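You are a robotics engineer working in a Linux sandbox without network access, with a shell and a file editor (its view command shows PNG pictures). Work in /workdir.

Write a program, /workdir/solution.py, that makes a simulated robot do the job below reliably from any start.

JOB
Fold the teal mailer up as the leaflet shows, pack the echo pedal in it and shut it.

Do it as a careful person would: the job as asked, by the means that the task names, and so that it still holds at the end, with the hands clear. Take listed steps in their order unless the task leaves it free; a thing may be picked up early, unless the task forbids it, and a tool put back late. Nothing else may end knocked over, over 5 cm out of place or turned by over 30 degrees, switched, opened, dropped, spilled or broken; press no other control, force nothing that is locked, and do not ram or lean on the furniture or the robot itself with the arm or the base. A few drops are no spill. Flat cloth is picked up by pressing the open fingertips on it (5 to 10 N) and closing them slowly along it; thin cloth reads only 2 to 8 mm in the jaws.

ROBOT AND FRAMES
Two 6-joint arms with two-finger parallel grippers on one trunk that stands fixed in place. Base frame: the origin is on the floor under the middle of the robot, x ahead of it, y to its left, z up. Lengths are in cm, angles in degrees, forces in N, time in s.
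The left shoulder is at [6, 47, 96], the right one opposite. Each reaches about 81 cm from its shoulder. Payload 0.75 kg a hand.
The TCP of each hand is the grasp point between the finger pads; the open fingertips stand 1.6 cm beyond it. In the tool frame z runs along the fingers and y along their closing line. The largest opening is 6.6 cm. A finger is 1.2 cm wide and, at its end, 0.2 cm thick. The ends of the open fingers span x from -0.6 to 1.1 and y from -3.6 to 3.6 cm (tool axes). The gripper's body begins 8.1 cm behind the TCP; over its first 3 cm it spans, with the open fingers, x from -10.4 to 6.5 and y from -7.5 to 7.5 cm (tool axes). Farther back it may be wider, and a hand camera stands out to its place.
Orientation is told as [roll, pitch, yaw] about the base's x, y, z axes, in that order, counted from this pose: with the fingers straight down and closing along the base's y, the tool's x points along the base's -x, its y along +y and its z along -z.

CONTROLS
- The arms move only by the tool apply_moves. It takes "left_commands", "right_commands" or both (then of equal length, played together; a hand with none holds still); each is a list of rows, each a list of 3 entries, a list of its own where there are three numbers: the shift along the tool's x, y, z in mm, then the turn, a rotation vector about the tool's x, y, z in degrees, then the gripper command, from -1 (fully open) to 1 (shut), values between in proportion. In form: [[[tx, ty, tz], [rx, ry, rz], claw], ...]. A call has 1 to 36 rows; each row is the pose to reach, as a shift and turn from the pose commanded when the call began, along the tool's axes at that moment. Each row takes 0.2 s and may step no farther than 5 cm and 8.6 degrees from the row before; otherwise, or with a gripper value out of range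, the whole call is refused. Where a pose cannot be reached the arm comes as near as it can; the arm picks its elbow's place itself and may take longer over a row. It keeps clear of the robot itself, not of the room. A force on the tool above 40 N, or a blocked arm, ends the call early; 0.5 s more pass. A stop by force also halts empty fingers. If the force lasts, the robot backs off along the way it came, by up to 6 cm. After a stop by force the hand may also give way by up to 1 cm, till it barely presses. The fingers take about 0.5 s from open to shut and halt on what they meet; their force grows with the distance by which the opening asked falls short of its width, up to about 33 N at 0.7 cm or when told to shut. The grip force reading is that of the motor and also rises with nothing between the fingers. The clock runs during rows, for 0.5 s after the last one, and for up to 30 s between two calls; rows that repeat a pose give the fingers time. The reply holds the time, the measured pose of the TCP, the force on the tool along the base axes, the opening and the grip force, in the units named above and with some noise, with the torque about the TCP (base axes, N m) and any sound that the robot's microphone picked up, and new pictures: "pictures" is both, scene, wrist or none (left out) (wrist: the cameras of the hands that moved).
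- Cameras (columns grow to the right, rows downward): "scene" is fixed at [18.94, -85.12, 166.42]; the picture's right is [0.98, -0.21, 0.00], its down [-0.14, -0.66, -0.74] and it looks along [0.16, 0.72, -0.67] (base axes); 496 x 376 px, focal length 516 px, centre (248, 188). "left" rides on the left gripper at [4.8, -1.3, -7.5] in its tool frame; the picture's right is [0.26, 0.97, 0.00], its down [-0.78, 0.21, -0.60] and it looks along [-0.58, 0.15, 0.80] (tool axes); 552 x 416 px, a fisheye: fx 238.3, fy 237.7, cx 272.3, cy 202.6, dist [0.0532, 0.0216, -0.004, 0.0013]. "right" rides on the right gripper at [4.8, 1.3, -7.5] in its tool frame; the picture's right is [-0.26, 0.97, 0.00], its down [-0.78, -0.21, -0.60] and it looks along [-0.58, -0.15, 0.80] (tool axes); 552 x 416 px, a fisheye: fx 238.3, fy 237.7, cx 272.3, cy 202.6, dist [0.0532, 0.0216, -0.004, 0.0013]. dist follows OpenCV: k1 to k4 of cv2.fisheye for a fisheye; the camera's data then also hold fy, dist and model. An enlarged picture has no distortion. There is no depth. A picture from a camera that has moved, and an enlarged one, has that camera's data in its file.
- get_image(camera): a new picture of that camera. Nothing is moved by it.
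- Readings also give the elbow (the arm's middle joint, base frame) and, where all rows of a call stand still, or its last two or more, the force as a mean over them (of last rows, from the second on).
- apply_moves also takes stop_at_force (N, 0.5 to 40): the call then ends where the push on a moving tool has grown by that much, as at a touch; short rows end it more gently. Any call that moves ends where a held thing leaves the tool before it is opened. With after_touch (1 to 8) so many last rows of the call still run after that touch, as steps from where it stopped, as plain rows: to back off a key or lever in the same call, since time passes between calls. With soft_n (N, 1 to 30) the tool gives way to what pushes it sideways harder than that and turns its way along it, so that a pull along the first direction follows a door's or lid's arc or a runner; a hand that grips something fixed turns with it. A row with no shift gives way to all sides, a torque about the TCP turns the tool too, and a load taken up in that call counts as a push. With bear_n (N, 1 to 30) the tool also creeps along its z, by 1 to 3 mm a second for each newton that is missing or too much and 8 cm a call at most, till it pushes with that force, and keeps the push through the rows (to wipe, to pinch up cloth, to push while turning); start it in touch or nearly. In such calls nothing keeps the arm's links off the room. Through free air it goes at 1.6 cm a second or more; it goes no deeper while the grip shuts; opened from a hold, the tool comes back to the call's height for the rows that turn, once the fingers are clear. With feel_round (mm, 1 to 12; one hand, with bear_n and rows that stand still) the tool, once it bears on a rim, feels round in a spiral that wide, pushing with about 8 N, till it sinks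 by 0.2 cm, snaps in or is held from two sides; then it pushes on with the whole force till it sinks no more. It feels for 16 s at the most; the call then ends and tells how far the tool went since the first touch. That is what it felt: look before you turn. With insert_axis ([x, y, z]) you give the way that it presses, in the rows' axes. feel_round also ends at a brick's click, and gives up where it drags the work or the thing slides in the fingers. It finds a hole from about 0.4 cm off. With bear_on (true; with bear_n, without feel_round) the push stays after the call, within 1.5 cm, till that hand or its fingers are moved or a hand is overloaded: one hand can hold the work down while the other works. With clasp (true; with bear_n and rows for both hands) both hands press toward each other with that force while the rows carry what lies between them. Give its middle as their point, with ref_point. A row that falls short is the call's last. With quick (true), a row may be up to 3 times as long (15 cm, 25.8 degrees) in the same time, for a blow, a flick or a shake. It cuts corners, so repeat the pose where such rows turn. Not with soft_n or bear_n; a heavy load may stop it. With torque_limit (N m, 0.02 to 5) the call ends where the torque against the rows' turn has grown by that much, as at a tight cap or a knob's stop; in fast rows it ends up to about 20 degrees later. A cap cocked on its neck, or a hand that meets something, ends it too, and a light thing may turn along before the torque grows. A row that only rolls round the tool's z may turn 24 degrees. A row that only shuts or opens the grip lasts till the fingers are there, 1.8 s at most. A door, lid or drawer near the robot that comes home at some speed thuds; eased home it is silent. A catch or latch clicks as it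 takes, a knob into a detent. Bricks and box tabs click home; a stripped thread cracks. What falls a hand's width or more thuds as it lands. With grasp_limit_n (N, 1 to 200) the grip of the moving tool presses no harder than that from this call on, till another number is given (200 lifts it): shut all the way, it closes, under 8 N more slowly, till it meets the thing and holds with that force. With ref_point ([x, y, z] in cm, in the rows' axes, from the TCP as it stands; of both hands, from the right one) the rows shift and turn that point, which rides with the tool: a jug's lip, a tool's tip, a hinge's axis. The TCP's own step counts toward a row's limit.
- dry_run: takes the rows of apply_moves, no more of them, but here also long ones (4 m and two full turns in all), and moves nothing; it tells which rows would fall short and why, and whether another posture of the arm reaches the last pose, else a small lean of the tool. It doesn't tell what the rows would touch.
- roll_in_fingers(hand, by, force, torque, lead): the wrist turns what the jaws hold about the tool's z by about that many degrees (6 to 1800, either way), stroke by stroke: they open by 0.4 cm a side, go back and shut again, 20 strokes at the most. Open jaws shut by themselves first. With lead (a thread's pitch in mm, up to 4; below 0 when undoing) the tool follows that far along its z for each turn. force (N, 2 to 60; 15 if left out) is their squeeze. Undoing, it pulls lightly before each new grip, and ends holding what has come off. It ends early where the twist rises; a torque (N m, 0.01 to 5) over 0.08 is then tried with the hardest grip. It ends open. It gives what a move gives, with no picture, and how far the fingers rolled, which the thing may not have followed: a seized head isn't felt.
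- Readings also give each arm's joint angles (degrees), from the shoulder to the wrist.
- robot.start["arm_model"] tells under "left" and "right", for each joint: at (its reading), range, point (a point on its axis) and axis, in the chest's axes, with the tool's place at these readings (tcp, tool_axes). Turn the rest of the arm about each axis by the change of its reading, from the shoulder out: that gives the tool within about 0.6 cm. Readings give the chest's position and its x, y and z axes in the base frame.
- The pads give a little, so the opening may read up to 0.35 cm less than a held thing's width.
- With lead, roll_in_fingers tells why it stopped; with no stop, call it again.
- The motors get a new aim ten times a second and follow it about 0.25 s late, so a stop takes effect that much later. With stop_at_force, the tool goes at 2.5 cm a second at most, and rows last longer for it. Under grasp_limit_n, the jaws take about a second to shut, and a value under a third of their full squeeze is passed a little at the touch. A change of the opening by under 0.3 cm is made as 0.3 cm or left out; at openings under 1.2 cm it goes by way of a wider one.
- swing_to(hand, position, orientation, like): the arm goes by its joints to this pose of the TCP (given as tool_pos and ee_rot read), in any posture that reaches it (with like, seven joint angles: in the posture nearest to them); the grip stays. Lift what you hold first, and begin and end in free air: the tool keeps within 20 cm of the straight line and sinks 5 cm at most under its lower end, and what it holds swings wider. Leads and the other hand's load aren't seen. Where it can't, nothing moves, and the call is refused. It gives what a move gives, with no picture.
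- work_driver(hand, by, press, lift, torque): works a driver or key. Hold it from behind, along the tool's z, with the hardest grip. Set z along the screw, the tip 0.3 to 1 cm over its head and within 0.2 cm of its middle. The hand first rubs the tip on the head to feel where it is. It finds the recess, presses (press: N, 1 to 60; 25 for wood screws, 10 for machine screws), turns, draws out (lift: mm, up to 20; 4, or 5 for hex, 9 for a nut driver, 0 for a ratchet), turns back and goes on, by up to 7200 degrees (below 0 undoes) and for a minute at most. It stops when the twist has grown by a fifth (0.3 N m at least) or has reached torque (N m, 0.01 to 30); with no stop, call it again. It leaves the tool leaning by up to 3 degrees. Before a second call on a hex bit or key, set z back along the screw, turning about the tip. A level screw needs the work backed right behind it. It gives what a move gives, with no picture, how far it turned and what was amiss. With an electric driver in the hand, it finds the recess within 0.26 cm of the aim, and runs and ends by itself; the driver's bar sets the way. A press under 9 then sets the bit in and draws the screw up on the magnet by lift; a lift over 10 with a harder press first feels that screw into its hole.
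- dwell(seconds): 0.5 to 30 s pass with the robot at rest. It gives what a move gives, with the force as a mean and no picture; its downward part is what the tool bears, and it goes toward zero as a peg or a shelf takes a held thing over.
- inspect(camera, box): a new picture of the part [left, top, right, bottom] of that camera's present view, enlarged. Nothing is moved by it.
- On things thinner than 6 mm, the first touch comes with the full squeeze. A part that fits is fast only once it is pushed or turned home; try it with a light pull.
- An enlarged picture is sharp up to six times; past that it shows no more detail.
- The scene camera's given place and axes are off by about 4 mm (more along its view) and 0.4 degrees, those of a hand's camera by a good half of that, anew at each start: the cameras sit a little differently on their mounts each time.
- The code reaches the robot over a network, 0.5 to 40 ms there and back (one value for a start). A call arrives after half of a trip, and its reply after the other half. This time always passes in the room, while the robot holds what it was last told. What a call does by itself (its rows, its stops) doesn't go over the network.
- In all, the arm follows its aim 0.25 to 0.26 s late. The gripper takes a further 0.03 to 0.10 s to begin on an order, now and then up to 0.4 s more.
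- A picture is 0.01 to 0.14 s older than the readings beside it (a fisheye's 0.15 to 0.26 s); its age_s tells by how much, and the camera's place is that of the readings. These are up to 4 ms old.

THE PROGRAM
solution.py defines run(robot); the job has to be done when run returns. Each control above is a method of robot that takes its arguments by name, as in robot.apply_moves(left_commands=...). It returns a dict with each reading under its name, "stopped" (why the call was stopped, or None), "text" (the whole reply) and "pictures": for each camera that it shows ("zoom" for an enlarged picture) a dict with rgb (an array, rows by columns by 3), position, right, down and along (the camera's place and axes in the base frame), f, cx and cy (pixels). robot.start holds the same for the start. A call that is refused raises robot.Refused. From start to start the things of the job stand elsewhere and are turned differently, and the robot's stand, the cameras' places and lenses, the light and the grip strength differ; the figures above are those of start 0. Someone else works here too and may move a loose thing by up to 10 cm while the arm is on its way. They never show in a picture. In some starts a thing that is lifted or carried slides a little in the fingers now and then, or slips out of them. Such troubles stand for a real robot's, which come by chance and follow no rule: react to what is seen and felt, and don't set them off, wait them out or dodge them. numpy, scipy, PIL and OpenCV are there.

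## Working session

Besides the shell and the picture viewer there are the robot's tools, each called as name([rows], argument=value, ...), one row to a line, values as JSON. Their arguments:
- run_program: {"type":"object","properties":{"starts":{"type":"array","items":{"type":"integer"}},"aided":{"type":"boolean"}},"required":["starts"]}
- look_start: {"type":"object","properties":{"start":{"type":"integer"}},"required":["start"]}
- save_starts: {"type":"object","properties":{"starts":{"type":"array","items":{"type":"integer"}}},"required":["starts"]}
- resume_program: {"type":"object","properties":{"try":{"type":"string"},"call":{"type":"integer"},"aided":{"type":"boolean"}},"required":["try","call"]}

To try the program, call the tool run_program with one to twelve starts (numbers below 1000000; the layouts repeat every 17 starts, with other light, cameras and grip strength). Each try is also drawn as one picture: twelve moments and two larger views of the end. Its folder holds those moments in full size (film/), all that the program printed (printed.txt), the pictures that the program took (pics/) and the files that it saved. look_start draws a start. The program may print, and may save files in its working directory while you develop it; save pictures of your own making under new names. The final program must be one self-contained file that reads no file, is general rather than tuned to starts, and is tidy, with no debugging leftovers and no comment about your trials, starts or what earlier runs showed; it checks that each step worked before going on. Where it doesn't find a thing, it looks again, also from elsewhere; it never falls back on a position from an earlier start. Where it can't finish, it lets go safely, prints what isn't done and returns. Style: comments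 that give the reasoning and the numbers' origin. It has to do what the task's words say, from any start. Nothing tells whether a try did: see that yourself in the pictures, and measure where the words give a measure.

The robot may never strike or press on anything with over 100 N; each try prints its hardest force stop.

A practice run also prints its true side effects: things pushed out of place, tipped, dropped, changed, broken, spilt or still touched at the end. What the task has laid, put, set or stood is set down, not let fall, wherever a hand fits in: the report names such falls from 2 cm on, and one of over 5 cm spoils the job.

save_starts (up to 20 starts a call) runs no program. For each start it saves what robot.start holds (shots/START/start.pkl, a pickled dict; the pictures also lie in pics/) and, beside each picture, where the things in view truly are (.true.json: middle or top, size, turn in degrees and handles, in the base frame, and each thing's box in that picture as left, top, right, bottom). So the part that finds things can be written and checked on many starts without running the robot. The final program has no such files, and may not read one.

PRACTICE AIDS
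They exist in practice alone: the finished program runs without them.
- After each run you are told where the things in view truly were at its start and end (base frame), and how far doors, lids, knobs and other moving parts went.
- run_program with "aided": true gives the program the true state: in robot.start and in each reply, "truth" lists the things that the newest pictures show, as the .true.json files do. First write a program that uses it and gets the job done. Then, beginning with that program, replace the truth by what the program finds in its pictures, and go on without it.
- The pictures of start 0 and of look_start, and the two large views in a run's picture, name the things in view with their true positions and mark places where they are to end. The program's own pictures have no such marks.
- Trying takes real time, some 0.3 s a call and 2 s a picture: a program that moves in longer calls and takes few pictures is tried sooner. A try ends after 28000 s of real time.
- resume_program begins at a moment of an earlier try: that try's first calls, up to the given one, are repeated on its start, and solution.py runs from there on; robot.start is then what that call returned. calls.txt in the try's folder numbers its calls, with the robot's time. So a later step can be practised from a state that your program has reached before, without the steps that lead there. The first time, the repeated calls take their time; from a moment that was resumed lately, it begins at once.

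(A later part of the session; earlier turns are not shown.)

View /workdir/m1.png

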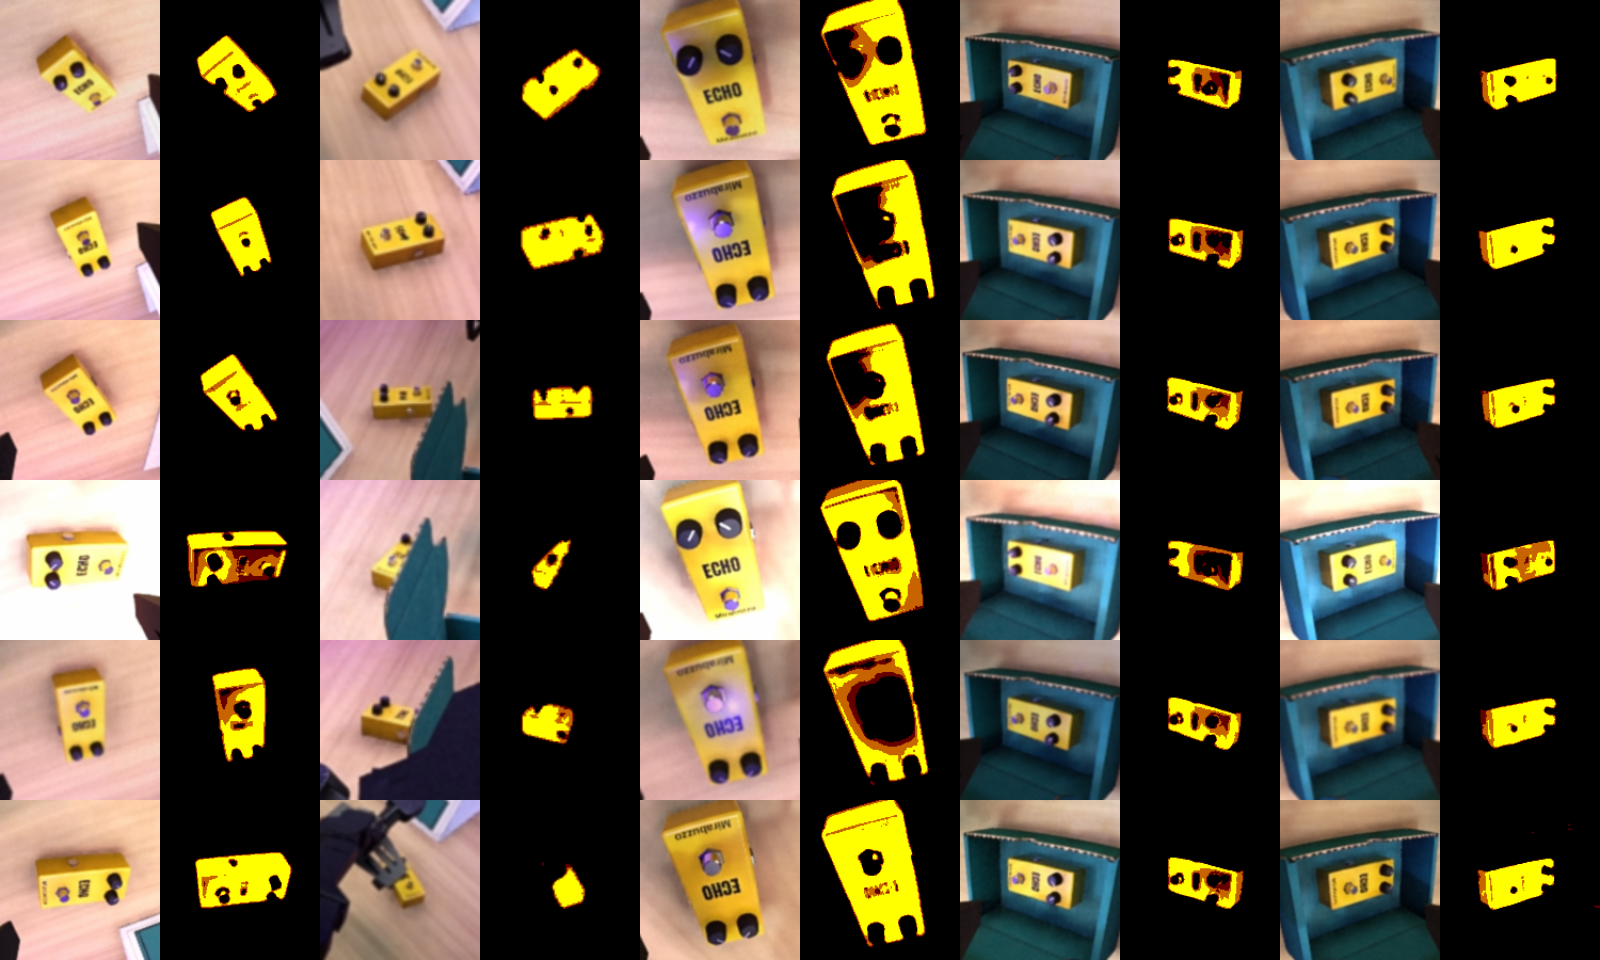

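```bash
cd /workdir && wc -l src/*.py && ls
```

```text
   65 src/a_geom.py
  206 src/b_arm.py
  127 src/c_mailer.py
  219 src/d_see.py
  125 src/d_sef.py
  135 src/dev.py
  441 src/e_job.py
   63 src/f_plan.py
   24 src/kin0.py
   85 src/lib0.py
   44 src/model0.py
 1534 total
build.py
cal.pkl
cal1.py
cal2.py
cal3.py
cal4.py
cal5.py
dry.py
e.py
ed.py
geo.py
ls.sh
m1.png
m2.png
mx.sh
pics
q1.py
q2.py
q3.py
runs
s1.py
s2.py
shots
sim.py
solution.py
src
start0
t1.py
t10.py
t11.py
t12.py
t13.py
t14.py
t15.py
t2.py
t3.py
t4.py
t5.py
t6.py
t7.py
t8.py
t9.py
tl.py
vd.py
```

```bash
cd /workdir && cat src/a_geom.py src/b_arm.py
```

```text
import collections
import itertools
import re

import cv2
import numpy as np
from scipy.spatial.transform import Rotation

HANDS = ("left", "right")
SIDE = {"left": 1, "right": -1}
OTHER = {"left": "right", "right": "left"}
UP = np.array([0.0, 0.0, 1.0])


class GiveUp(Exception):
    """A step could not be done; the text says what is left undone."""


class Stopped(Exception):
    """The robot ended a call early."""


class Moved(Exception):
    """The mailer is not where it was last seen."""


# ----------------------------------------------------------------------------- geometry

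def rot(vector):
    """Rotation matrix of a rotation vector in degrees."""
    return cv2.Rodrigues(np.radians(np.array(vector, float)))[0]


def rotvec(matrix):
    return Rotation.from_matrix(matrix).as_rotvec(degrees=True)


def between(a, b, share):
    return a @ rot(share * rotvec(a.T @ b))


def unit(vector):
    vector = np.array(vector, float)
    return vector / (np.linalg.norm(vector, axis=-1, keepdims=True) + 1e-12)


def cos(degrees):
    return np.cos(np.radians(degrees))


def sin(degrees):
    return np.sin(np.radians(degrees))


def wrap(degrees, period=360.0):
    return (degrees + period / 2) % period - period / 2


def inside(polygon, points):
    """Which of the 2-D points lie in the polygon (even-odd rule)."""
    a, b = polygon, np.roll(polygon, -1, 0)
    x, y = points[:, :1], points[:, 1:2]
    cut = (b[:, 0] - a[:, 0]) * (y - a[:, 1]) / (b[:, 1] - a[:, 1] + 1e-12) + a[:, 0]
    return (((a[:, 1] > y) != (b[:, 1] > y)) & (x < cut)).sum(1) % 2 == 1


# ----------------------------------------------------------------------------- arms

# Link sizes (cm) as robot.start["arm_model"] gives them: the elbow stands 30 cm up and 6 cm ahead of the shoulder.
UPPER_ARM, FOREARM, WRIST_TO_TCP = np.array([6.0, 0.0, 30.0]), 30.0, 19.96
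DOWN = np.diag([-1.0, 1.0, -1.0])                       # tool axes at roll = pitch = yaw = 0
FLANGE = np.array([[0.0, 0, 1], [0, 1, 0], [-1, 0, 0]])  # tool axes in the last link's frame
TIP = np.array([0.25, 0.0, 1.6])                        # midway between the fingertips, in the tool frame
MAX_OPEN = 6.6
# A joint stops short of its command by its friction, and the shoulder also sags (degrees, command against reading).
# The shoulder's share of both grows with the weight it bears (per N m).
FRICTION, FRICTION_PER_LOAD = np.array([0.14, 0.62, 0.45, 0.25, 0.25, 0.2]), np.array([0, 0.074, 0, 0, 0, 0])
SAG, SAG_PER_LOAD = np.array([0.0, 0.33, 0.18, 0.0, 0.1, 0.0]), np.array([0, 0.14, 0, 0, 0, 0])
STIFFNESS = np.array([2.5, 4.0, 6.5, 1.25, 2.3, 0.3])    # N m per degree
LOWEST, HIGHEST = np.array([[-175, -104, 2, -175, -105, -175], [175, 70, 178, 175, 126, 175]])   # the joints' ranges


class Arm:
    """One arm's kinematics. Poses are true ones (fingertip place, tool axes): the joints' offsets are added in."""

    def __init__(self, hand, reply):
        self.hand, self.side = hand, SIDE[hand]
        self.shoulder = np.round(np.array(reply["chest position"]) + reply["arm_model"][hand]["point"][1], 1)
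        self.offset = np.zeros(6)   # true joint angle minus its reading
        self.mount = np.zeros(6)    # the camera's shift and turn on its mount, in tool axes
        self.read(reply)
        self.command = self.tcp, self.axes, MAX_OPEN   # the TCP pose and opening that the robot was last told
        self.goal = self.pose() + (self.width,)
        self.push, self.sure = np.zeros(3), False

    def read(self, reply):
        self.tcp = np.array(reply[self.hand + "_tool_pos"], float)
        self.axes = Rotation.from_euler("xyz", reply[self.hand + "_ee_rot"], degrees=True).as_matrix() @ DOWN
        self.joints = np.delete(np.array(reply[self.hand + "_joint angles"], float), 2)
        self.width = reply[self.hand + "_gripper_width"]
        self.force = np.array(reply[self.hand + "_wrist_force"], float)

    def chain(self, q):
        """TCP, tool axes, and each joint's point and axis at the joint angles q."""
        s = self.side
        turns = [(0, 0, -s * q[0]), (0, q[1], 0), (0, q[2] - 90, 0), (-s * q[3], 0, 0), (0, q[4], 0), (-s * q[5], 0, 0)]
        local = [(0, 0, -s), (0, 1, 0), (0, 1, 0), (-s, 0, 0), (0, 1, 0), (-s, 0, 0)]
        links = {1: UPPER_ARM, 3: (FOREARM, 0, 0), 5: (WRIST_TO_TCP, 0, 0)}
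        p, frame, points, axes = self.shoulder, np.eye(3), [], []
        for j in range(6):
            points.append(p)
            axes.append(frame @ local[j])
            frame = frame @ rot(turns[j])
            p = p + frame @ links.get(j, (0, 0, 0))
        return p, frame @ FLANGE, np.array(points), np.array(axes)

    def jacobian(self, q, point):
        """Shift (cm) of a point that rides with the tool, and the tool's turn, per degree of each joint."""
        _, _, points, axes = self.chain(q)
        return np.vstack([np.radians(np.cross(axes, point - points)).T, axes.T])

    def load(self, q):
        """The arm's weight about the shoulder (N m), from 0.8 kg at the elbow, 0.7 at the wrist and 0.6 in the hand."""
        p, axes, points, joint_axes = self.chain(q)
        moment = np.array([0.8, 0.7, 0.6]) @ (np.array([points[2], points[4], p - 11 * axes[:, 2]]) - self.shoulder)
        return -0.0981 * np.cross(joint_axes[1], moment)[2]

    def solve(self, tip, axes):
        """Joint angles (elbow up) that put the fingertips there, and how far the wrist is short of full stretch."""
        wrist = tip - axes @ TIP - WRIST_TO_TCP * axes[:, 2] - self.shoulder
        upper, crank = np.linalg.norm(UPPER_ARM), np.degrees(np.arctan2(UPPER_ARM[0], UPPER_ARM[2]))
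        slack = upper + FOREARM - np.linalg.norm(wrist)
        d = upper + FOREARM - max(slack, 0.2)
        heading = np.degrees(np.arctan2(wrist[1], wrist[0]))
        rise = np.degrees(np.arctan2(wrist[2], np.hypot(wrist[0], wrist[1])))
        lift = 90 - crank - rise - np.degrees(np.arccos((upper ** 2 + d ** 2 - FOREARM ** 2) / (2 * upper * d)))
        elbow = 180 + crank - np.degrees(np.arccos((upper ** 2 + FOREARM ** 2 - d ** 2) / (2 * upper * FOREARM)))
        forearm = rot((0, 0, heading)) @ rot((0, lift + elbow - 90, 0))
        a, b, c = Rotation.from_matrix(forearm.T @ axes @ FLANGE.T).as_euler("XYX", degrees=True)
        # The rolls are counted so that a pose just beyond their upper end doesn't come out at the lower one.
        rolls = wrap(-self.side * np.array([a, c]) - 15) + 15
        return np.array([-self.side * heading, lift, elbow, rolls[0], b, rolls[1]]), slack

    def spare(self, tip, axes):
        """How far a pose is from the arm's limits and from a straight wrist; from 1 on it is comfortable."""
        q, slack = self.solve(tip, axes)
        return min(slack / 2.5, (q[4] - 10) / 15, *np.minimum(q - LOWEST, HIGHEST - q) / (10, 8, 5, 30, 10, 20))

    def correction(self, joints):
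        """The rigid motion (turn, shift) that takes the tool as read to the tool as it truly is."""
        p, axes = self.chain(joints)[:2]
        true_p, true_axes = self.chain(joints + self.offset)[:2]
        turn = true_axes @ axes.T
        return turn, true_p - turn @ p

    def pose(self):
        turn, shift = self.correction(self.joints)
        return turn @ (self.tcp + self.axes @ TIP) + shift, turn @ self.axes

    def stopped(self, opening):
        """After a stop the command is known only to within the joints' friction, till the next swing."""
        q = self.solve(self.tcp + self.axes @ TIP, self.axes)[0]
        self.command = self.chain(q - 0.8 * (SAG + SAG_PER_LOAD * self.load(q)))[:2] + (opening,)
        self.goal, self.push, self.sure = self.pose() + (opening,), np.zeros(3), False


class Hands:
    """Plays paths of true fingertip poses on one or both arms."""

    def __init__(self, robot):
        self.robot = robot
        self.arms = {hand: Arm(hand, robot.start) for hand in HANDS}
        self.reply = robot.start

    def __getitem__(self, hand):
        return self.arms[hand]

    def take(self, reply):
        self.reply = reply
        for arm in self.arms.values():
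            arm.read(reply)

    def swing(self, hand, tip, axes):
        """Go by swing_to, which also tells exactly what pose is commanded."""
        arm = self[hand]
        q = arm.solve(tip, axes)[0]
        q = np.clip(q - arm.offset - SAG - SAG_PER_LOAD * arm.load(q), LOWEST + 1, HIGHEST - 1)
        p, told = arm.chain(q)[:2]
        angles = Rotation.from_matrix(told @ DOWN).as_euler("xyz", degrees=True)
        self.take(self.robot.swing_to(hand=hand, position=p.tolist(), orientation=angles.tolist(),
                                      like=np.insert(q, 2, 0).tolist()))
        arm.command, arm.goal, arm.push = (p, told, arm.command[2]), (tip, axes, arm.goal[2]), np.zeros(3)
        arm.sure = True

    def play(self, paths, speed=12.0, turn_speed=35.0, rest=1, pictures=None, carrying=False, **options):
        """paths: hand -> list of (tip, axes, opening, push in N), played together."""
        rows = self.spread(paths, 0.2 * speed, 0.2 * turn_speed)
        queue = {hand: self.commands(self[hand], rows[hand], rest) for hand in paths}
        goals = {hand: rows[hand][-1] if hand in paths else arm.goal + (arm.push,) for hand, arm in self.arms.items()}
        while any(queue.values()):
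            told = {hand: arm.command for hand, arm in self.arms.items()}
            queue = within_limits(told, queue)
            count = len(next(iter(queue.values())))
            done, arguments = min(count, 36), dict(options)
            for hand, commands in queue.items():
                p0, axes0, _ = told[hand]
                arguments[hand + "_commands"] = [
                    [(10 * axes0.T @ (p - p0)).tolist(), rotvec(axes0.T @ axes).tolist(),
                     float(np.clip(1 - 2 * opening / MAX_OPEN, -1, 1))] for p, axes, opening in commands[:done]]
            if pictures and count <= 36:
                arguments["pictures"] = pictures
            self.take(self.robot.apply_moves(**arguments))
            why = self.reply["stopped"]
            if why:
                number = re.search(r"row (\d+)", why)
                done = int(number[1]) if number else done
                queue = {hand: queue.get(hand, [told[hand]] * count) for hand in HANDS}
                for hand, arm in self.arms.items():
                    arm.stopped(queue[hand][done - 1][2])
                # Card that slides out from between loose fingers also ends a call; that is no reason to break off.
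                if carrying or "left the tool" not in why:
                    raise Stopped(why)
                done = max(min(done, count - 1), 1)
            else:
                for hand, commands in queue.items():
                    self[hand].command = commands[done - 1]
                    self[hand].sure &= f"{hand} hand out of reach" not in self.reply["text"]
            queue = {hand: commands[done:] for hand, commands in queue.items()}
        for hand, goal in goals.items():
            self[hand].goal, self[hand].push = goal[:3], goal[3]

    def spread(self, paths, step, turn_step):
        """Fill the paths in with rows no farther apart than step (cm) and turn_step (degrees)."""
        rows = {hand: [self[hand].goal + (self[hand].push,)] for hand in paths}
        for points in zip(*paths.values()):
            legs = {hand: (rows[hand][-1], point) for hand, point in zip(paths, points)}
            count = max(max(np.linalg.norm(b[0] - a[0]) / step, np.linalg.norm(rotvec(a[1].T @ b[1])) / turn_step,
                            abs(b[2] - a[2]) / 2.5, np.linalg.norm(b[3] - a[3]) / 6, 1) for a, b in legs.values())
            count = int(np.ceil(count - 1e-6))
            for hand, (a, b) in legs.items():
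                turn = rotvec(a[1].T @ b[1])
                for f in np.arange(1, count + 1) / count:
                    rows[hand].append((a[0] + f * (b[0] - a[0]), a[1] @ rot(f * turn), a[2] + f * (b[2] - a[2]),
                                       a[3] + f * (b[3] - a[3])))
        return rows

    @staticmethod
    def commands(arm, rows, rest):
        """TCP commands for the rows: each joint is led by its friction while it moves, and by the push asked for."""
        q = np.array([arm.solve(tip, axes)[0] for tip, axes, _, _ in rows])
        give = np.array([0.573 * arm.jacobian(a, row[0])[:3].T @ row[3] / STIFFNESS for a, row in zip(q, rows)])
        load = np.array([[arm.load(a)] for a in q[1:]])
        lead = np.tanh(np.diff(q + 0.15 * give, axis=0) / 0.05) * (FRICTION + FRICTION_PER_LOAD * load)
        aims = q[1:] + give[1:] - arm.offset - SAG - SAG_PER_LOAD * load
        # The last lead is kept till the joints have arrived and then dropped, or they would creep on past the goal.
        aims = np.vstack([aims + lead] + [aims[-1] + lead[-1]] * rest + [aims[-1]])
        aims = np.clip(aims, LOWEST + 0.5, HIGHEST - 0.5)
        widths = [row[2] for row in rows[1:]] + [rows[-1][2]] * (rest + 1)
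        return [arm.chain(aim)[:2] + (width,) for aim, width in zip(aims, widths)]


def within_limits(told, queue):
    """Split any row that would step farther than a row may (5 cm, 8.6 degrees)."""
    result, last = {hand: [] for hand in queue}, [told[hand] for hand in queue]
    for row in zip(*queue.values()):
        count = int(np.ceil(max(max(np.linalg.norm(b[0] - a[0]) / 4.9, np.linalg.norm(rotvec(a[1].T @ b[1])) / 8.5, 1)
                                for a, b in zip(last, row))))
        for hand, a, b in zip(queue, last, row):
            result[hand] += [(a[0] + f * (b[0] - a[0]), between(a[1], b[1], f), b[2]) for f in np.arange(1, count + 1) / count]
        last = row
    return result
```

```bash
cd /workdir && cat src/c_mailer.py src/d_see.py
```

```text
# ----------------------------------------------------------------------------- the mailer

CARD = 0.3   # thickness (cm)


class Panel:
    """A stiff piece of the blank: its outline when flat, and the crease by which it hangs on its parent."""

    def __init__(self, parent, outline, pivot, axis):
        self.parent, self.outline = parent, np.array(outline, float)
        self.pivot, self.axis = np.array([*pivot, CARD / 2]), np.array([*axis, 0.0])


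def cutting_pattern():
    """The blank as measured on rectified pictures, in cm: u from the base's middle toward the lid, v to the left."""
    def mirrored(half, axis):
        other = np.array(half, float)[::-1]
        other[:, axis] *= -1
        return np.vstack([half, other])

    panels = {
        "base": Panel(None, mirrored([(-5.9, 9.83), (5.9, 9.83)], 1), (0, 0), (1, 0)),
        "front": Panel("base", mirrored([(-5.9, 9.55), (-11.38, 9.55), (-11.38, 1.0), (-10.7, 0.7), (-10.4, 0.1)], 1),
                       (-5.9, 0), (0, 1)),
        "back": Panel("base", mirrored([(5.9, 9.55), (11.39, 9.55)], 1), (5.9, 0), (0, -1)),
        "lid": Panel("back", mirrored([(11.39, 8.75), (22.9, 8.75)], 1), (11.39, 0), (0, -1)),
        "flap": Panel("lid", mirrored([(22.88, 8.27), (25.6, 8.27), (26.44, 8.1), (27.15, 7.62), (27.63, 6.9),
                                       (27.8, 6.07)], 1), (22.88, 0), (0, -1))}
    ear = np.array([(6.2, 9.49), (6.2, 14.6), (6.6, 15.0), (9.6, 15.0), (10.98, 12.5), (11.2, 9.49)])
    wing = [(11.7, 8.7), (11.8, 9.45), (12.25, 10.25), (12.95, 11.0), (13.8, 11.66), (15.05, 12.52), (16.45, 13.33),
            (20.6, 13.33), (22.2, 8.7)]
    inner = mirrored([(5.62, 16.02), (5.35, 21.33), (4.2, 21.33), (4.05, 21.6), (2.15, 21.6), (2.0, 21.33)], 0)
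    for hand, s in SIDE.items():
        for name, parent, outline, crease in (
                ("outer", "base", mirrored([(6.05, 9.83), (6.05, 15.34)], 0), 9.83),
                ("top", hand + " outer", mirrored([(5.65, 15.34), (5.62, 16.02)], 0), 15.34),
                ("inner", hand + " top", inner, 16.02),
                ("front ear", "front", ear * (-1, 1), 9.49),
                ("back ear", "back", ear, 9.49),
                ("wing", "lid", wing, 8.7)):
            panels[f"{hand} {name}"] = Panel(parent, np.array(outline) * (1, s), (0, s * crease), (s, 0))
    return panels


PANELS = cutting_pattern()
NAMES = list(PANELS)
CREASES = NAMES[1:]


def ancestors(name):
    return [] if name == "base" else [name] + ancestors(PANELS[name].parent)


def edges(step=0.4):
    """Points along the flat blank's cut edges and creases: panel number, place, direction along, direction outward,
    and whether it is the crease on which that panel hangs."""
    found = []
    for k, panel in enumerate(PANELS.values()):
        for a, b in zip(panel.outline, np.roll(panel.outline, -1, 0)):
            t, count = unit(b - a), max(1, round(np.linalg.norm(b - a) / step))
            n = np.array([t[1], -t[0]])
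            n = -n if inside(panel.outline, ((a + b) / 2 + 0.02 * n)[None])[0] else n
            points = a + (np.arange(count)[:, None] + 0.5) / count * (b - a)
            touching = {name: inside(other.outline, points + 0.08 * n) for name, other in PANELS.items()}
            crease = touching.get(panel.parent, np.zeros(count, bool))
            found += [(k, [*points[i], CARD / 2], [*t, 0], [*n, 0], crease[i])
                      for i in np.flatnonzero(crease | ~np.any(list(touching.values()), 0))]
    return map(np.array, zip(*found))


def pattern_map():
    """The flat blank as a raster of panel numbers (-1 beside it and in the four slots), 60 cm square, 20 dots a cm."""
    raster = np.full((1200, 1200), -1, np.int16)
    slot = np.array([(1.95, 8.95), (4.3, 8.95), (4.3, 9.55), (1.95, 9.55)])
    shapes = [(k, panel.outline) for k, panel in enumerate(PANELS.values())]
    for k, outline in shapes + [(-1, slot * signs) for signs in itertools.product((1, -1), repeat=2)]:
        cv2.fillPoly(raster, [np.round(16 * ((outline + 30) * 20 - 0.5)).astype(np.int32)], k, shift=4)
    return raster


def panel_at(u, v):
    return PATTERN[tuple(np.clip((x + 30) * 20, 0, len(PATTERN) - 1).astype(np.intp) for x in (v, u))]


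PATTERN = pattern_map()
EDGE_PANEL, EDGE_PLACE, EDGE_ALONG, EDGE_OUT, EDGE_CREASE = edges()
PARENT = np.array([NAMES.index(panel.parent or "base") for panel in PANELS.values()])
# MOVED_BY[panel, crease]: whether folding that crease moves that panel.
MOVED_BY = np.array([[crease in ancestors(name) for crease in CREASES] for name in NAMES])


class Mailer:
    """Where the mailer lies and how far each crease is folded (degrees, 0 flat, 90 as in the finished box)."""

    def __init__(self, place, heading, angles=None):
        self.place, self.heading = np.array(place, float), float(heading)
        self.angles = dict(angles or dict.fromkeys(CREASES, 0.0))

    def folded(self, angles):
        return Mailer(self.place, self.heading, {**self.angles, **angles})

    @property
    def axes(self):
        return rot((0, 0, self.heading))

    def world(self, point):
        return self.place + np.asarray(point, float) @ self.axes.T

    def local(self, point):
        return (np.asarray(point, float) - self.place) @ self.axes

    def frames(self):
        """For each panel, the turn and shift that take it from the flat pattern to the base frame."""
        frames = {"base": (self.axes, self.place)}
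        for name in CREASES:
            panel = PANELS[name]
            turn, shift = frames[panel.parent]
            fold = rot(panel.axis * self.angles[name])
            frames[name] = turn @ fold, shift + turn @ (panel.pivot - fold @ panel.pivot)
        return frames

    def point(self, name, flat):
        """Where a point (u, v, height over the table) of the flat panel now is."""
        turn, shift = self.frames()[name]
        return shift + turn @ np.array(flat, float)


# ----------------------------------------------------------------------------- seeing

def sample(image, pixels):
    """The image's values at these pixels; NaN off the picture."""
    pixels = np.asarray(pixels, np.float32)
    flat = pixels.reshape(-1, 2)
    flat = np.vstack([flat, np.zeros((-len(flat) % 512 or 512, 2), np.float32)]).reshape(-1, 512, 2)
    values = cv2.remap(image, flat, None, cv2.INTER_LINEAR, borderMode=cv2.BORDER_CONSTANT, borderValue=[np.nan] * 4)
    return values.reshape(-1, *image.shape[2:])[:pixels.size // 2].reshape(pixels.shape[:-1] + image.shape[2:])


class View:
    """A picture, and the place and axes (right, down, along) of its camera once the known errors are taken out."""

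    def __init__(self, picture, arm=None, scene_error=None):
        self.lens = {key: picture.get(key) for key in ("f", "fy", "cx", "cy", "dist", "model")}
        self.told = np.array(picture["position"]), np.column_stack([picture[k] for k in ("right", "down", "along")])
        self.arm, self.scene_error = arm, scene_error
        if arm:
            self.joints, self.tool = arm.joints.copy(), arm.axes.copy()
        self.jitter = np.zeros(6)   # what is left for this picture alone: shift and turn in the base frame
        self.rgb = cv2.GaussianBlur(picture["rgb"].astype(np.float32), (0, 0), 0.7)
        self.bright = self.rgb.mean(-1)
        # Green minus red is strongly positive on the card and negative on wood, floor and pedal, in any light.
        self.teal = self.rgb[..., 1] - self.rgb[..., 0]
        tint = self.teal / (self.bright + 15)
        self.yellow = (self.rgb[..., :2].min(-1) - self.rgb[..., 2]) / (self.bright + 15) > 0.5
        self.card, self.bare = tint > 0.22, (tint < 0.08) & (self.bright > 65) & ~self.yellow
        # A cut edge is tan: between two teal faces it shows as a thin line that is less teal than both.
        around = cv2.morphologyEx(tint, cv2.MORPH_CLOSE, cv2.getStructuringElement(cv2.MORPH_ELLIPSE, (9, 9)))
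        self.line = (around > 0.22) & (tint < 0.6 * around)
        self.card &= ~self.line
        self.update()

    def update(self):
        p, axes = self.told
        if self.arm:
            turn, shift = self.arm.correction(self.joints)
            p = turn @ (p + self.tool @ self.arm.mount[:3]) + shift
            axes = turn @ rot(self.tool @ self.arm.mount[3:]) @ axes
        else:
            p, axes = p + self.scene_error[:3], rot(self.scene_error[3:]) @ axes
        self.place, self.axes = p + self.jitter[:3], rot(self.jitter[3:]) @ axes

    def project(self, points):
        x, y, z = np.moveaxis((np.asarray(points, float) - self.place) @ self.axes, -1, 0)
        lens = self.lens
        if lens["model"] == "fisheye":
            r = np.hypot(x, y) + 1e-9
            t = np.arctan2(r, z)
            scale = t * (1 + sum(k * t ** (2 * i + 2) for i, k in enumerate(lens["dist"]))) / r
            scale = np.where(t < 1.2, scale, 1e4 / r)   # the lens's circle ends at about 70 degrees
            return np.stack([lens["cx"] + lens["f"] * scale * x, lens["cy"] + lens["fy"] * scale * y], -1)
        z = np.maximum(z, 1e-3)
        return np.stack([lens["cx"] + lens["f"] * x / z, lens["cy"] + lens["f"] * y / z], -1)

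    def rays(self, pixels):
        lens = self.lens
        flat = (pixels - (lens["cx"], lens["cy"])) / (lens["f"], lens["fy"] or lens["f"])
        r = np.linalg.norm(flat, axis=1, keepdims=True) + 1e-9
        t = np.arctan(r)
        if lens["model"] == "fisheye":
            for _ in range(12):
                t = r / (1 + sum(k * t ** (2 * i + 2) for i, k in enumerate(lens["dist"])))
        return np.hstack([np.sin(t) * flat / r, np.cos(t)]) @ self.axes.T


def table_grid(height, step):
    xs, ys = np.arange(0, 90, step), np.arange(-60, 60, step)
    return np.stack([*np.meshgrid(xs, ys), np.full((len(ys), len(xs)), height)], -1)


def find_blank(views, height, step=0.75):
    """Rough place of the flat blank: its outline is slid and turned over a map of the table's teal and bare spots."""
    grid = table_grid(height, step)
    votes = 0
    for view in views:
        pixels = view.project(grid)
        bright = np.nan_to_num(sample(view.bright, pixels))
        tint = np.nan_to_num(sample(view.teal, pixels)) / (bright + 15)
        votes = votes + np.where(tint > 0.25, 1.0, np.where((tint < -0.05) & (bright > 70), -1.0, 0.0))
    votes = np.clip(votes, -1, 1).astype(np.float32)
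    half, best = int(30 / step), (0, None)
    for heading in range(-180, 180, 3):
        shape = np.zeros((2 * half + 1, 2 * half + 1), np.float32)
        for panel in PANELS.values():
            corners = half + panel.outline @ rot((0, 0, heading))[:2, :2].T / step
            cv2.fillPoly(shape, [np.round(16 * corners).astype(np.int32)], 1.0, shift=4)
        rim = cv2.dilate(shape, np.ones((7, 7), np.uint8)) - shape
        score = cv2.filter2D(votes, -1, shape - rim, borderType=cv2.BORDER_CONSTANT) / (shape.sum() + rim.sum())
        if score.max() > best[0]:
            best = score.max(), Mailer(grid[np.unravel_index(score.argmax(), score.shape)], heading)
    return best[1] if best[0] > 0.35 else None


class Outline:
    """The mailer's cut edges and folds as one view should see them."""

    def __init__(self, view, mailer):
        frames = mailer.frames()
        turns, shifts = (np.array([frames[name][k] for name in NAMES]) for k in (0, 1))
        turn, normal, parent = turns[EDGE_PANEL], turns[EDGE_PANEL, :, 2], turns[PARENT[EDGE_PANEL], :, 2]
        middle = shifts[EDGE_PANEL] + np.einsum("nij,nj->ni", turn, EDGE_PLACE)
        along, out = (np.einsum("nij,nj->ni", turn, d) for d in (EDGE_ALONG, EDGE_OUT))
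        to_camera = unit(view.place - middle)
        facing, parent_facing = (normal * to_camera).sum(1), (parent * to_camera).sum(1)
        # What shows of a cut edge is the rim of the face that is turned to the camera; of a fold, its hollow or its back.
        hollow = np.where((facing > 0) & (parent_facing > 0), 1.0, -1.0)[:, None]
        self.points = middle + CARD / 2 * np.where(EDGE_CREASE[:, None], hollow * unit(normal + parent),
                                                   np.sign(facing)[:, None] * normal)
        self.pixels = view.project(self.points)
        across = unit(view.project(self.points + 0.05 * along) - self.pixels)[:, ::-1] * (1, -1)
        outward = np.where(EDGE_CREASE[:, None], -(normal + parent), out)
        sign = np.sign(((view.project(self.points + 0.05 * outward) - self.pixels) * across).sum(1))
        self.normals = across * sign[:, None]
        # Pixels that each point moves along its normal for a centimetre along x, y and z.
        self.gain = np.stack([((view.project(self.points + 0.01 * d) - self.pixels) * self.normals).sum(1) / 0.01
                              for d in np.eye(3)], 1)
        height, width = view.teal.shape
        self.seen = (self.pixels > 3).all(1) & (self.pixels < (width - 4, height - 4)).all(1)
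        self.seen &= ~hidden(turns, shifts, view.place, self.points + 0.35 * to_camera)
        # An edge stands against the background only if nothing of the mailer lies just beyond it.
        beyond = self.points + 0.6 * unit(self.gain)
        self.free = ~hidden(turns, shifts, view.place, view.place + 3 * (beyond - view.place))
        self.seen &= np.where(EDGE_CREASE, (normal * parent).sum(1) < cos(30), abs(facing) > 0.05)
        pivots = np.array([frames[name][1] + frames[name][0] @ PANELS[name].pivot for name in CREASES])
        axes = np.array([frames[name][0] @ PANELS[name].axis for name in CREASES])
        swing = np.radians(np.cross(axes, self.points[:, None] - pivots)) * MOVED_BY[EDGE_PANEL][..., None]
        spin = np.radians(np.cross(UP, self.points - mailer.place))
        self.by_mailer = np.column_stack([self.gain, (self.gain * spin).sum(1), (self.gain[:, None] * swing).sum(2)])
        self.by_camera = -np.column_stack([self.gain, np.radians(np.cross(self.points - view.place, self.gain))])


def hidden(turns, shifts, eye, points):
    """Which of the points lie behind a panel, seen from the eye."""
    a, b = (eye - shifts)[:, None] @ turns, (points - shifts[:, None]) @ turns
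    f = (np.where(a[..., 2] > CARD / 2, CARD, 0.0) - a[..., 2]) / (b[..., 2] - a[..., 2] + 1e-12)
    u, v, _ = np.moveaxis(a + f[..., None] * (b - a), -1, 0)
    return ((f > 0) & (f < 1) & (panel_at(u, v) == np.arange(len(NAMES))[:, None])).any(0)


def match_edges(view, outline, reach):
    """For the outline's points: how many pixels outward the picture's edge lies, and which points found one."""
    index = np.flatnonzero(outline.seen)
    steps = np.arange(-reach - 4, reach + 4.1, 0.5)
    rgb = sample(view.rgb, outline.pixels[index, None] + steps[:, None] * outline.normals[index, None])
    teal, bright = rgb[..., 1] - rgb[..., 0], rgb.mean(-1)
    card = teal / (bright + 15) > 0.18
    # Table, leaflet and cut edges are all redder than the card; a fold between two faces is a step in shade.
    change = rgb[:, 10:-6] - rgb[:, 6:-10]
    shade = (EDGE_CREASE & ~outline.free)[index, None]
    strength = np.nan_to_num(np.where(shade, abs(change[..., 1:].sum(-1)), change[..., 0] - 0.5 * change[..., 1]))
    fits = card[:, 2:-14] & np.where(shade, card[:, 16:], ~outline.free[index, None] | (~card[:, 16:] & (bright[:, 16:] > 60)))
    score = np.where(fits, strength, 0) * np.exp(-0.5 * (steps[8:-8] / reach) ** 2)
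    best, around = score.argmax(1), np.arange(-4, 5)
    near = np.take_along_axis(strength, np.clip(best[:, None] + around, 0, strength.shape[1] - 1), 1)
    weight = np.maximum(near - 0.5 * near[:, 4:5], 0)
    offset = steps[8:-8][best] + 0.5 * (weight * around).sum(1) / (weight.sum(1) + 1e-9)
    found = score.max(1, initial=0) > 10
    # Where an arm's dark body covers the spot or lies behind it, no edge was to be expected.
    clear = (card | (bright > 60))[:, len(steps) // 2 + np.array([-8, 8])].all(1)
    return index[found], offset[found], (found | clear).sum()


# How far the calibration's parts may be off (cm and degrees), from the robot's description.
OFFSET_SPREAD = np.array([1.0, 1.0, 1.0, 2.5, 2.0, 2.5])
MOUNT_SPREAD = np.array([0.25] * 3 + [0.25] * 3)
SCENE_SPREAD = np.array([0.6] * 3 + [0.4] * 3)
JITTER_SPREAD = np.array([0.05] * 3 + [0.1] * 3)


def fit(views, mailer, spread, reaches, calibrate=False):
    """Move the mailer's model onto its edges in the views (robust Gauss-Newton). Returns it and the share that fits.

    spread: how far x, y, table height, heading and each crease may be from the given mailer.
    With calibrate, the arms' joint offsets and the cameras' errors are fitted too.
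    """
    state = np.array([*mailer.place, mailer.heading, *mailer.angles.values()])
    blocks = [(state, state.copy(), np.maximum(spread, 1e-4))]
    if calibrate:
        for view in views:
            parts = ([(view.arm.offset, OFFSET_SPREAD), (view.arm.mount, MOUNT_SPREAD)] if view.arm
                     else [(view.scene_error, SCENE_SPREAD)])
            blocks += [(value, np.zeros(6), sigma) for value, sigma in parts if not any(value is b[0] for b in blocks)]
    blocks += [(view.jitter, np.zeros(6), JITTER_SPREAD * (1 if view.arm else 0.3)) for view in views]
    starts = np.cumsum([0] + [len(block[0]) for block in blocks])
    column = {id(block[0]): slice(a, b) for block, a, b in zip(blocks, starts, starts[1:])}
    stiffness = np.concatenate([block[2] for block in blocks]) ** -2.0
    for reach in reaches:
        rows, offsets, sought = [], [], []
        for view in views:
            outline = Outline(view, mailer)
            index, offset, count = match_edges(view, outline, reach)
            sought.append(count)
            row, by_camera = np.zeros((len(index), starts[-1])), outline.by_camera[index]
            row[:, column[id(state)]], row[:, column[id(view.jitter)]] = outline.by_mailer[index], by_camera
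            if calibrate and view.arm:
                row[:, column[id(view.arm.offset)]] = by_camera @ view.arm.jacobian(view.joints + view.arm.offset, view.place)
                row[:, column[id(view.arm.mount)]] = by_camera @ np.kron(np.eye(2), view.tool)
            elif calibrate:
                row[:, column[id(view.scene_error)]] = by_camera
            rows.append(row)
            offsets.append(offset)
        owner = np.repeat(range(len(views)), [len(offset) for offset in offsets])
        rows, offsets = np.vstack(rows), np.concatenate(offsets)
        pull = stiffness * np.concatenate([mean - value for value, mean, _ in blocks])
        noise, step = max(0.7, reach / 5), np.zeros(starts[-1])
        for k in range(6):
            weight = noise ** -2 / (1 + ((offsets - rows @ step) / (noise * (3 if k < 2 else 1))) ** 2)
            information = rows.T @ (rows * weight[:, None]) + np.diag(stiffness)
            step = np.linalg.solve(information, rows.T @ (weight * offsets) + pull)
        for value, _, _ in blocks:
            value += step[column[id(value)]]
        for view in views:
            view.update()
        mailer = Mailer(state[:3], state[3], zip(CREASES, state[4:]))
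    return mailer, np.bincount(owner, abs(offsets - rows @ step) < 1.5, len(views)), np.array(sought)
```

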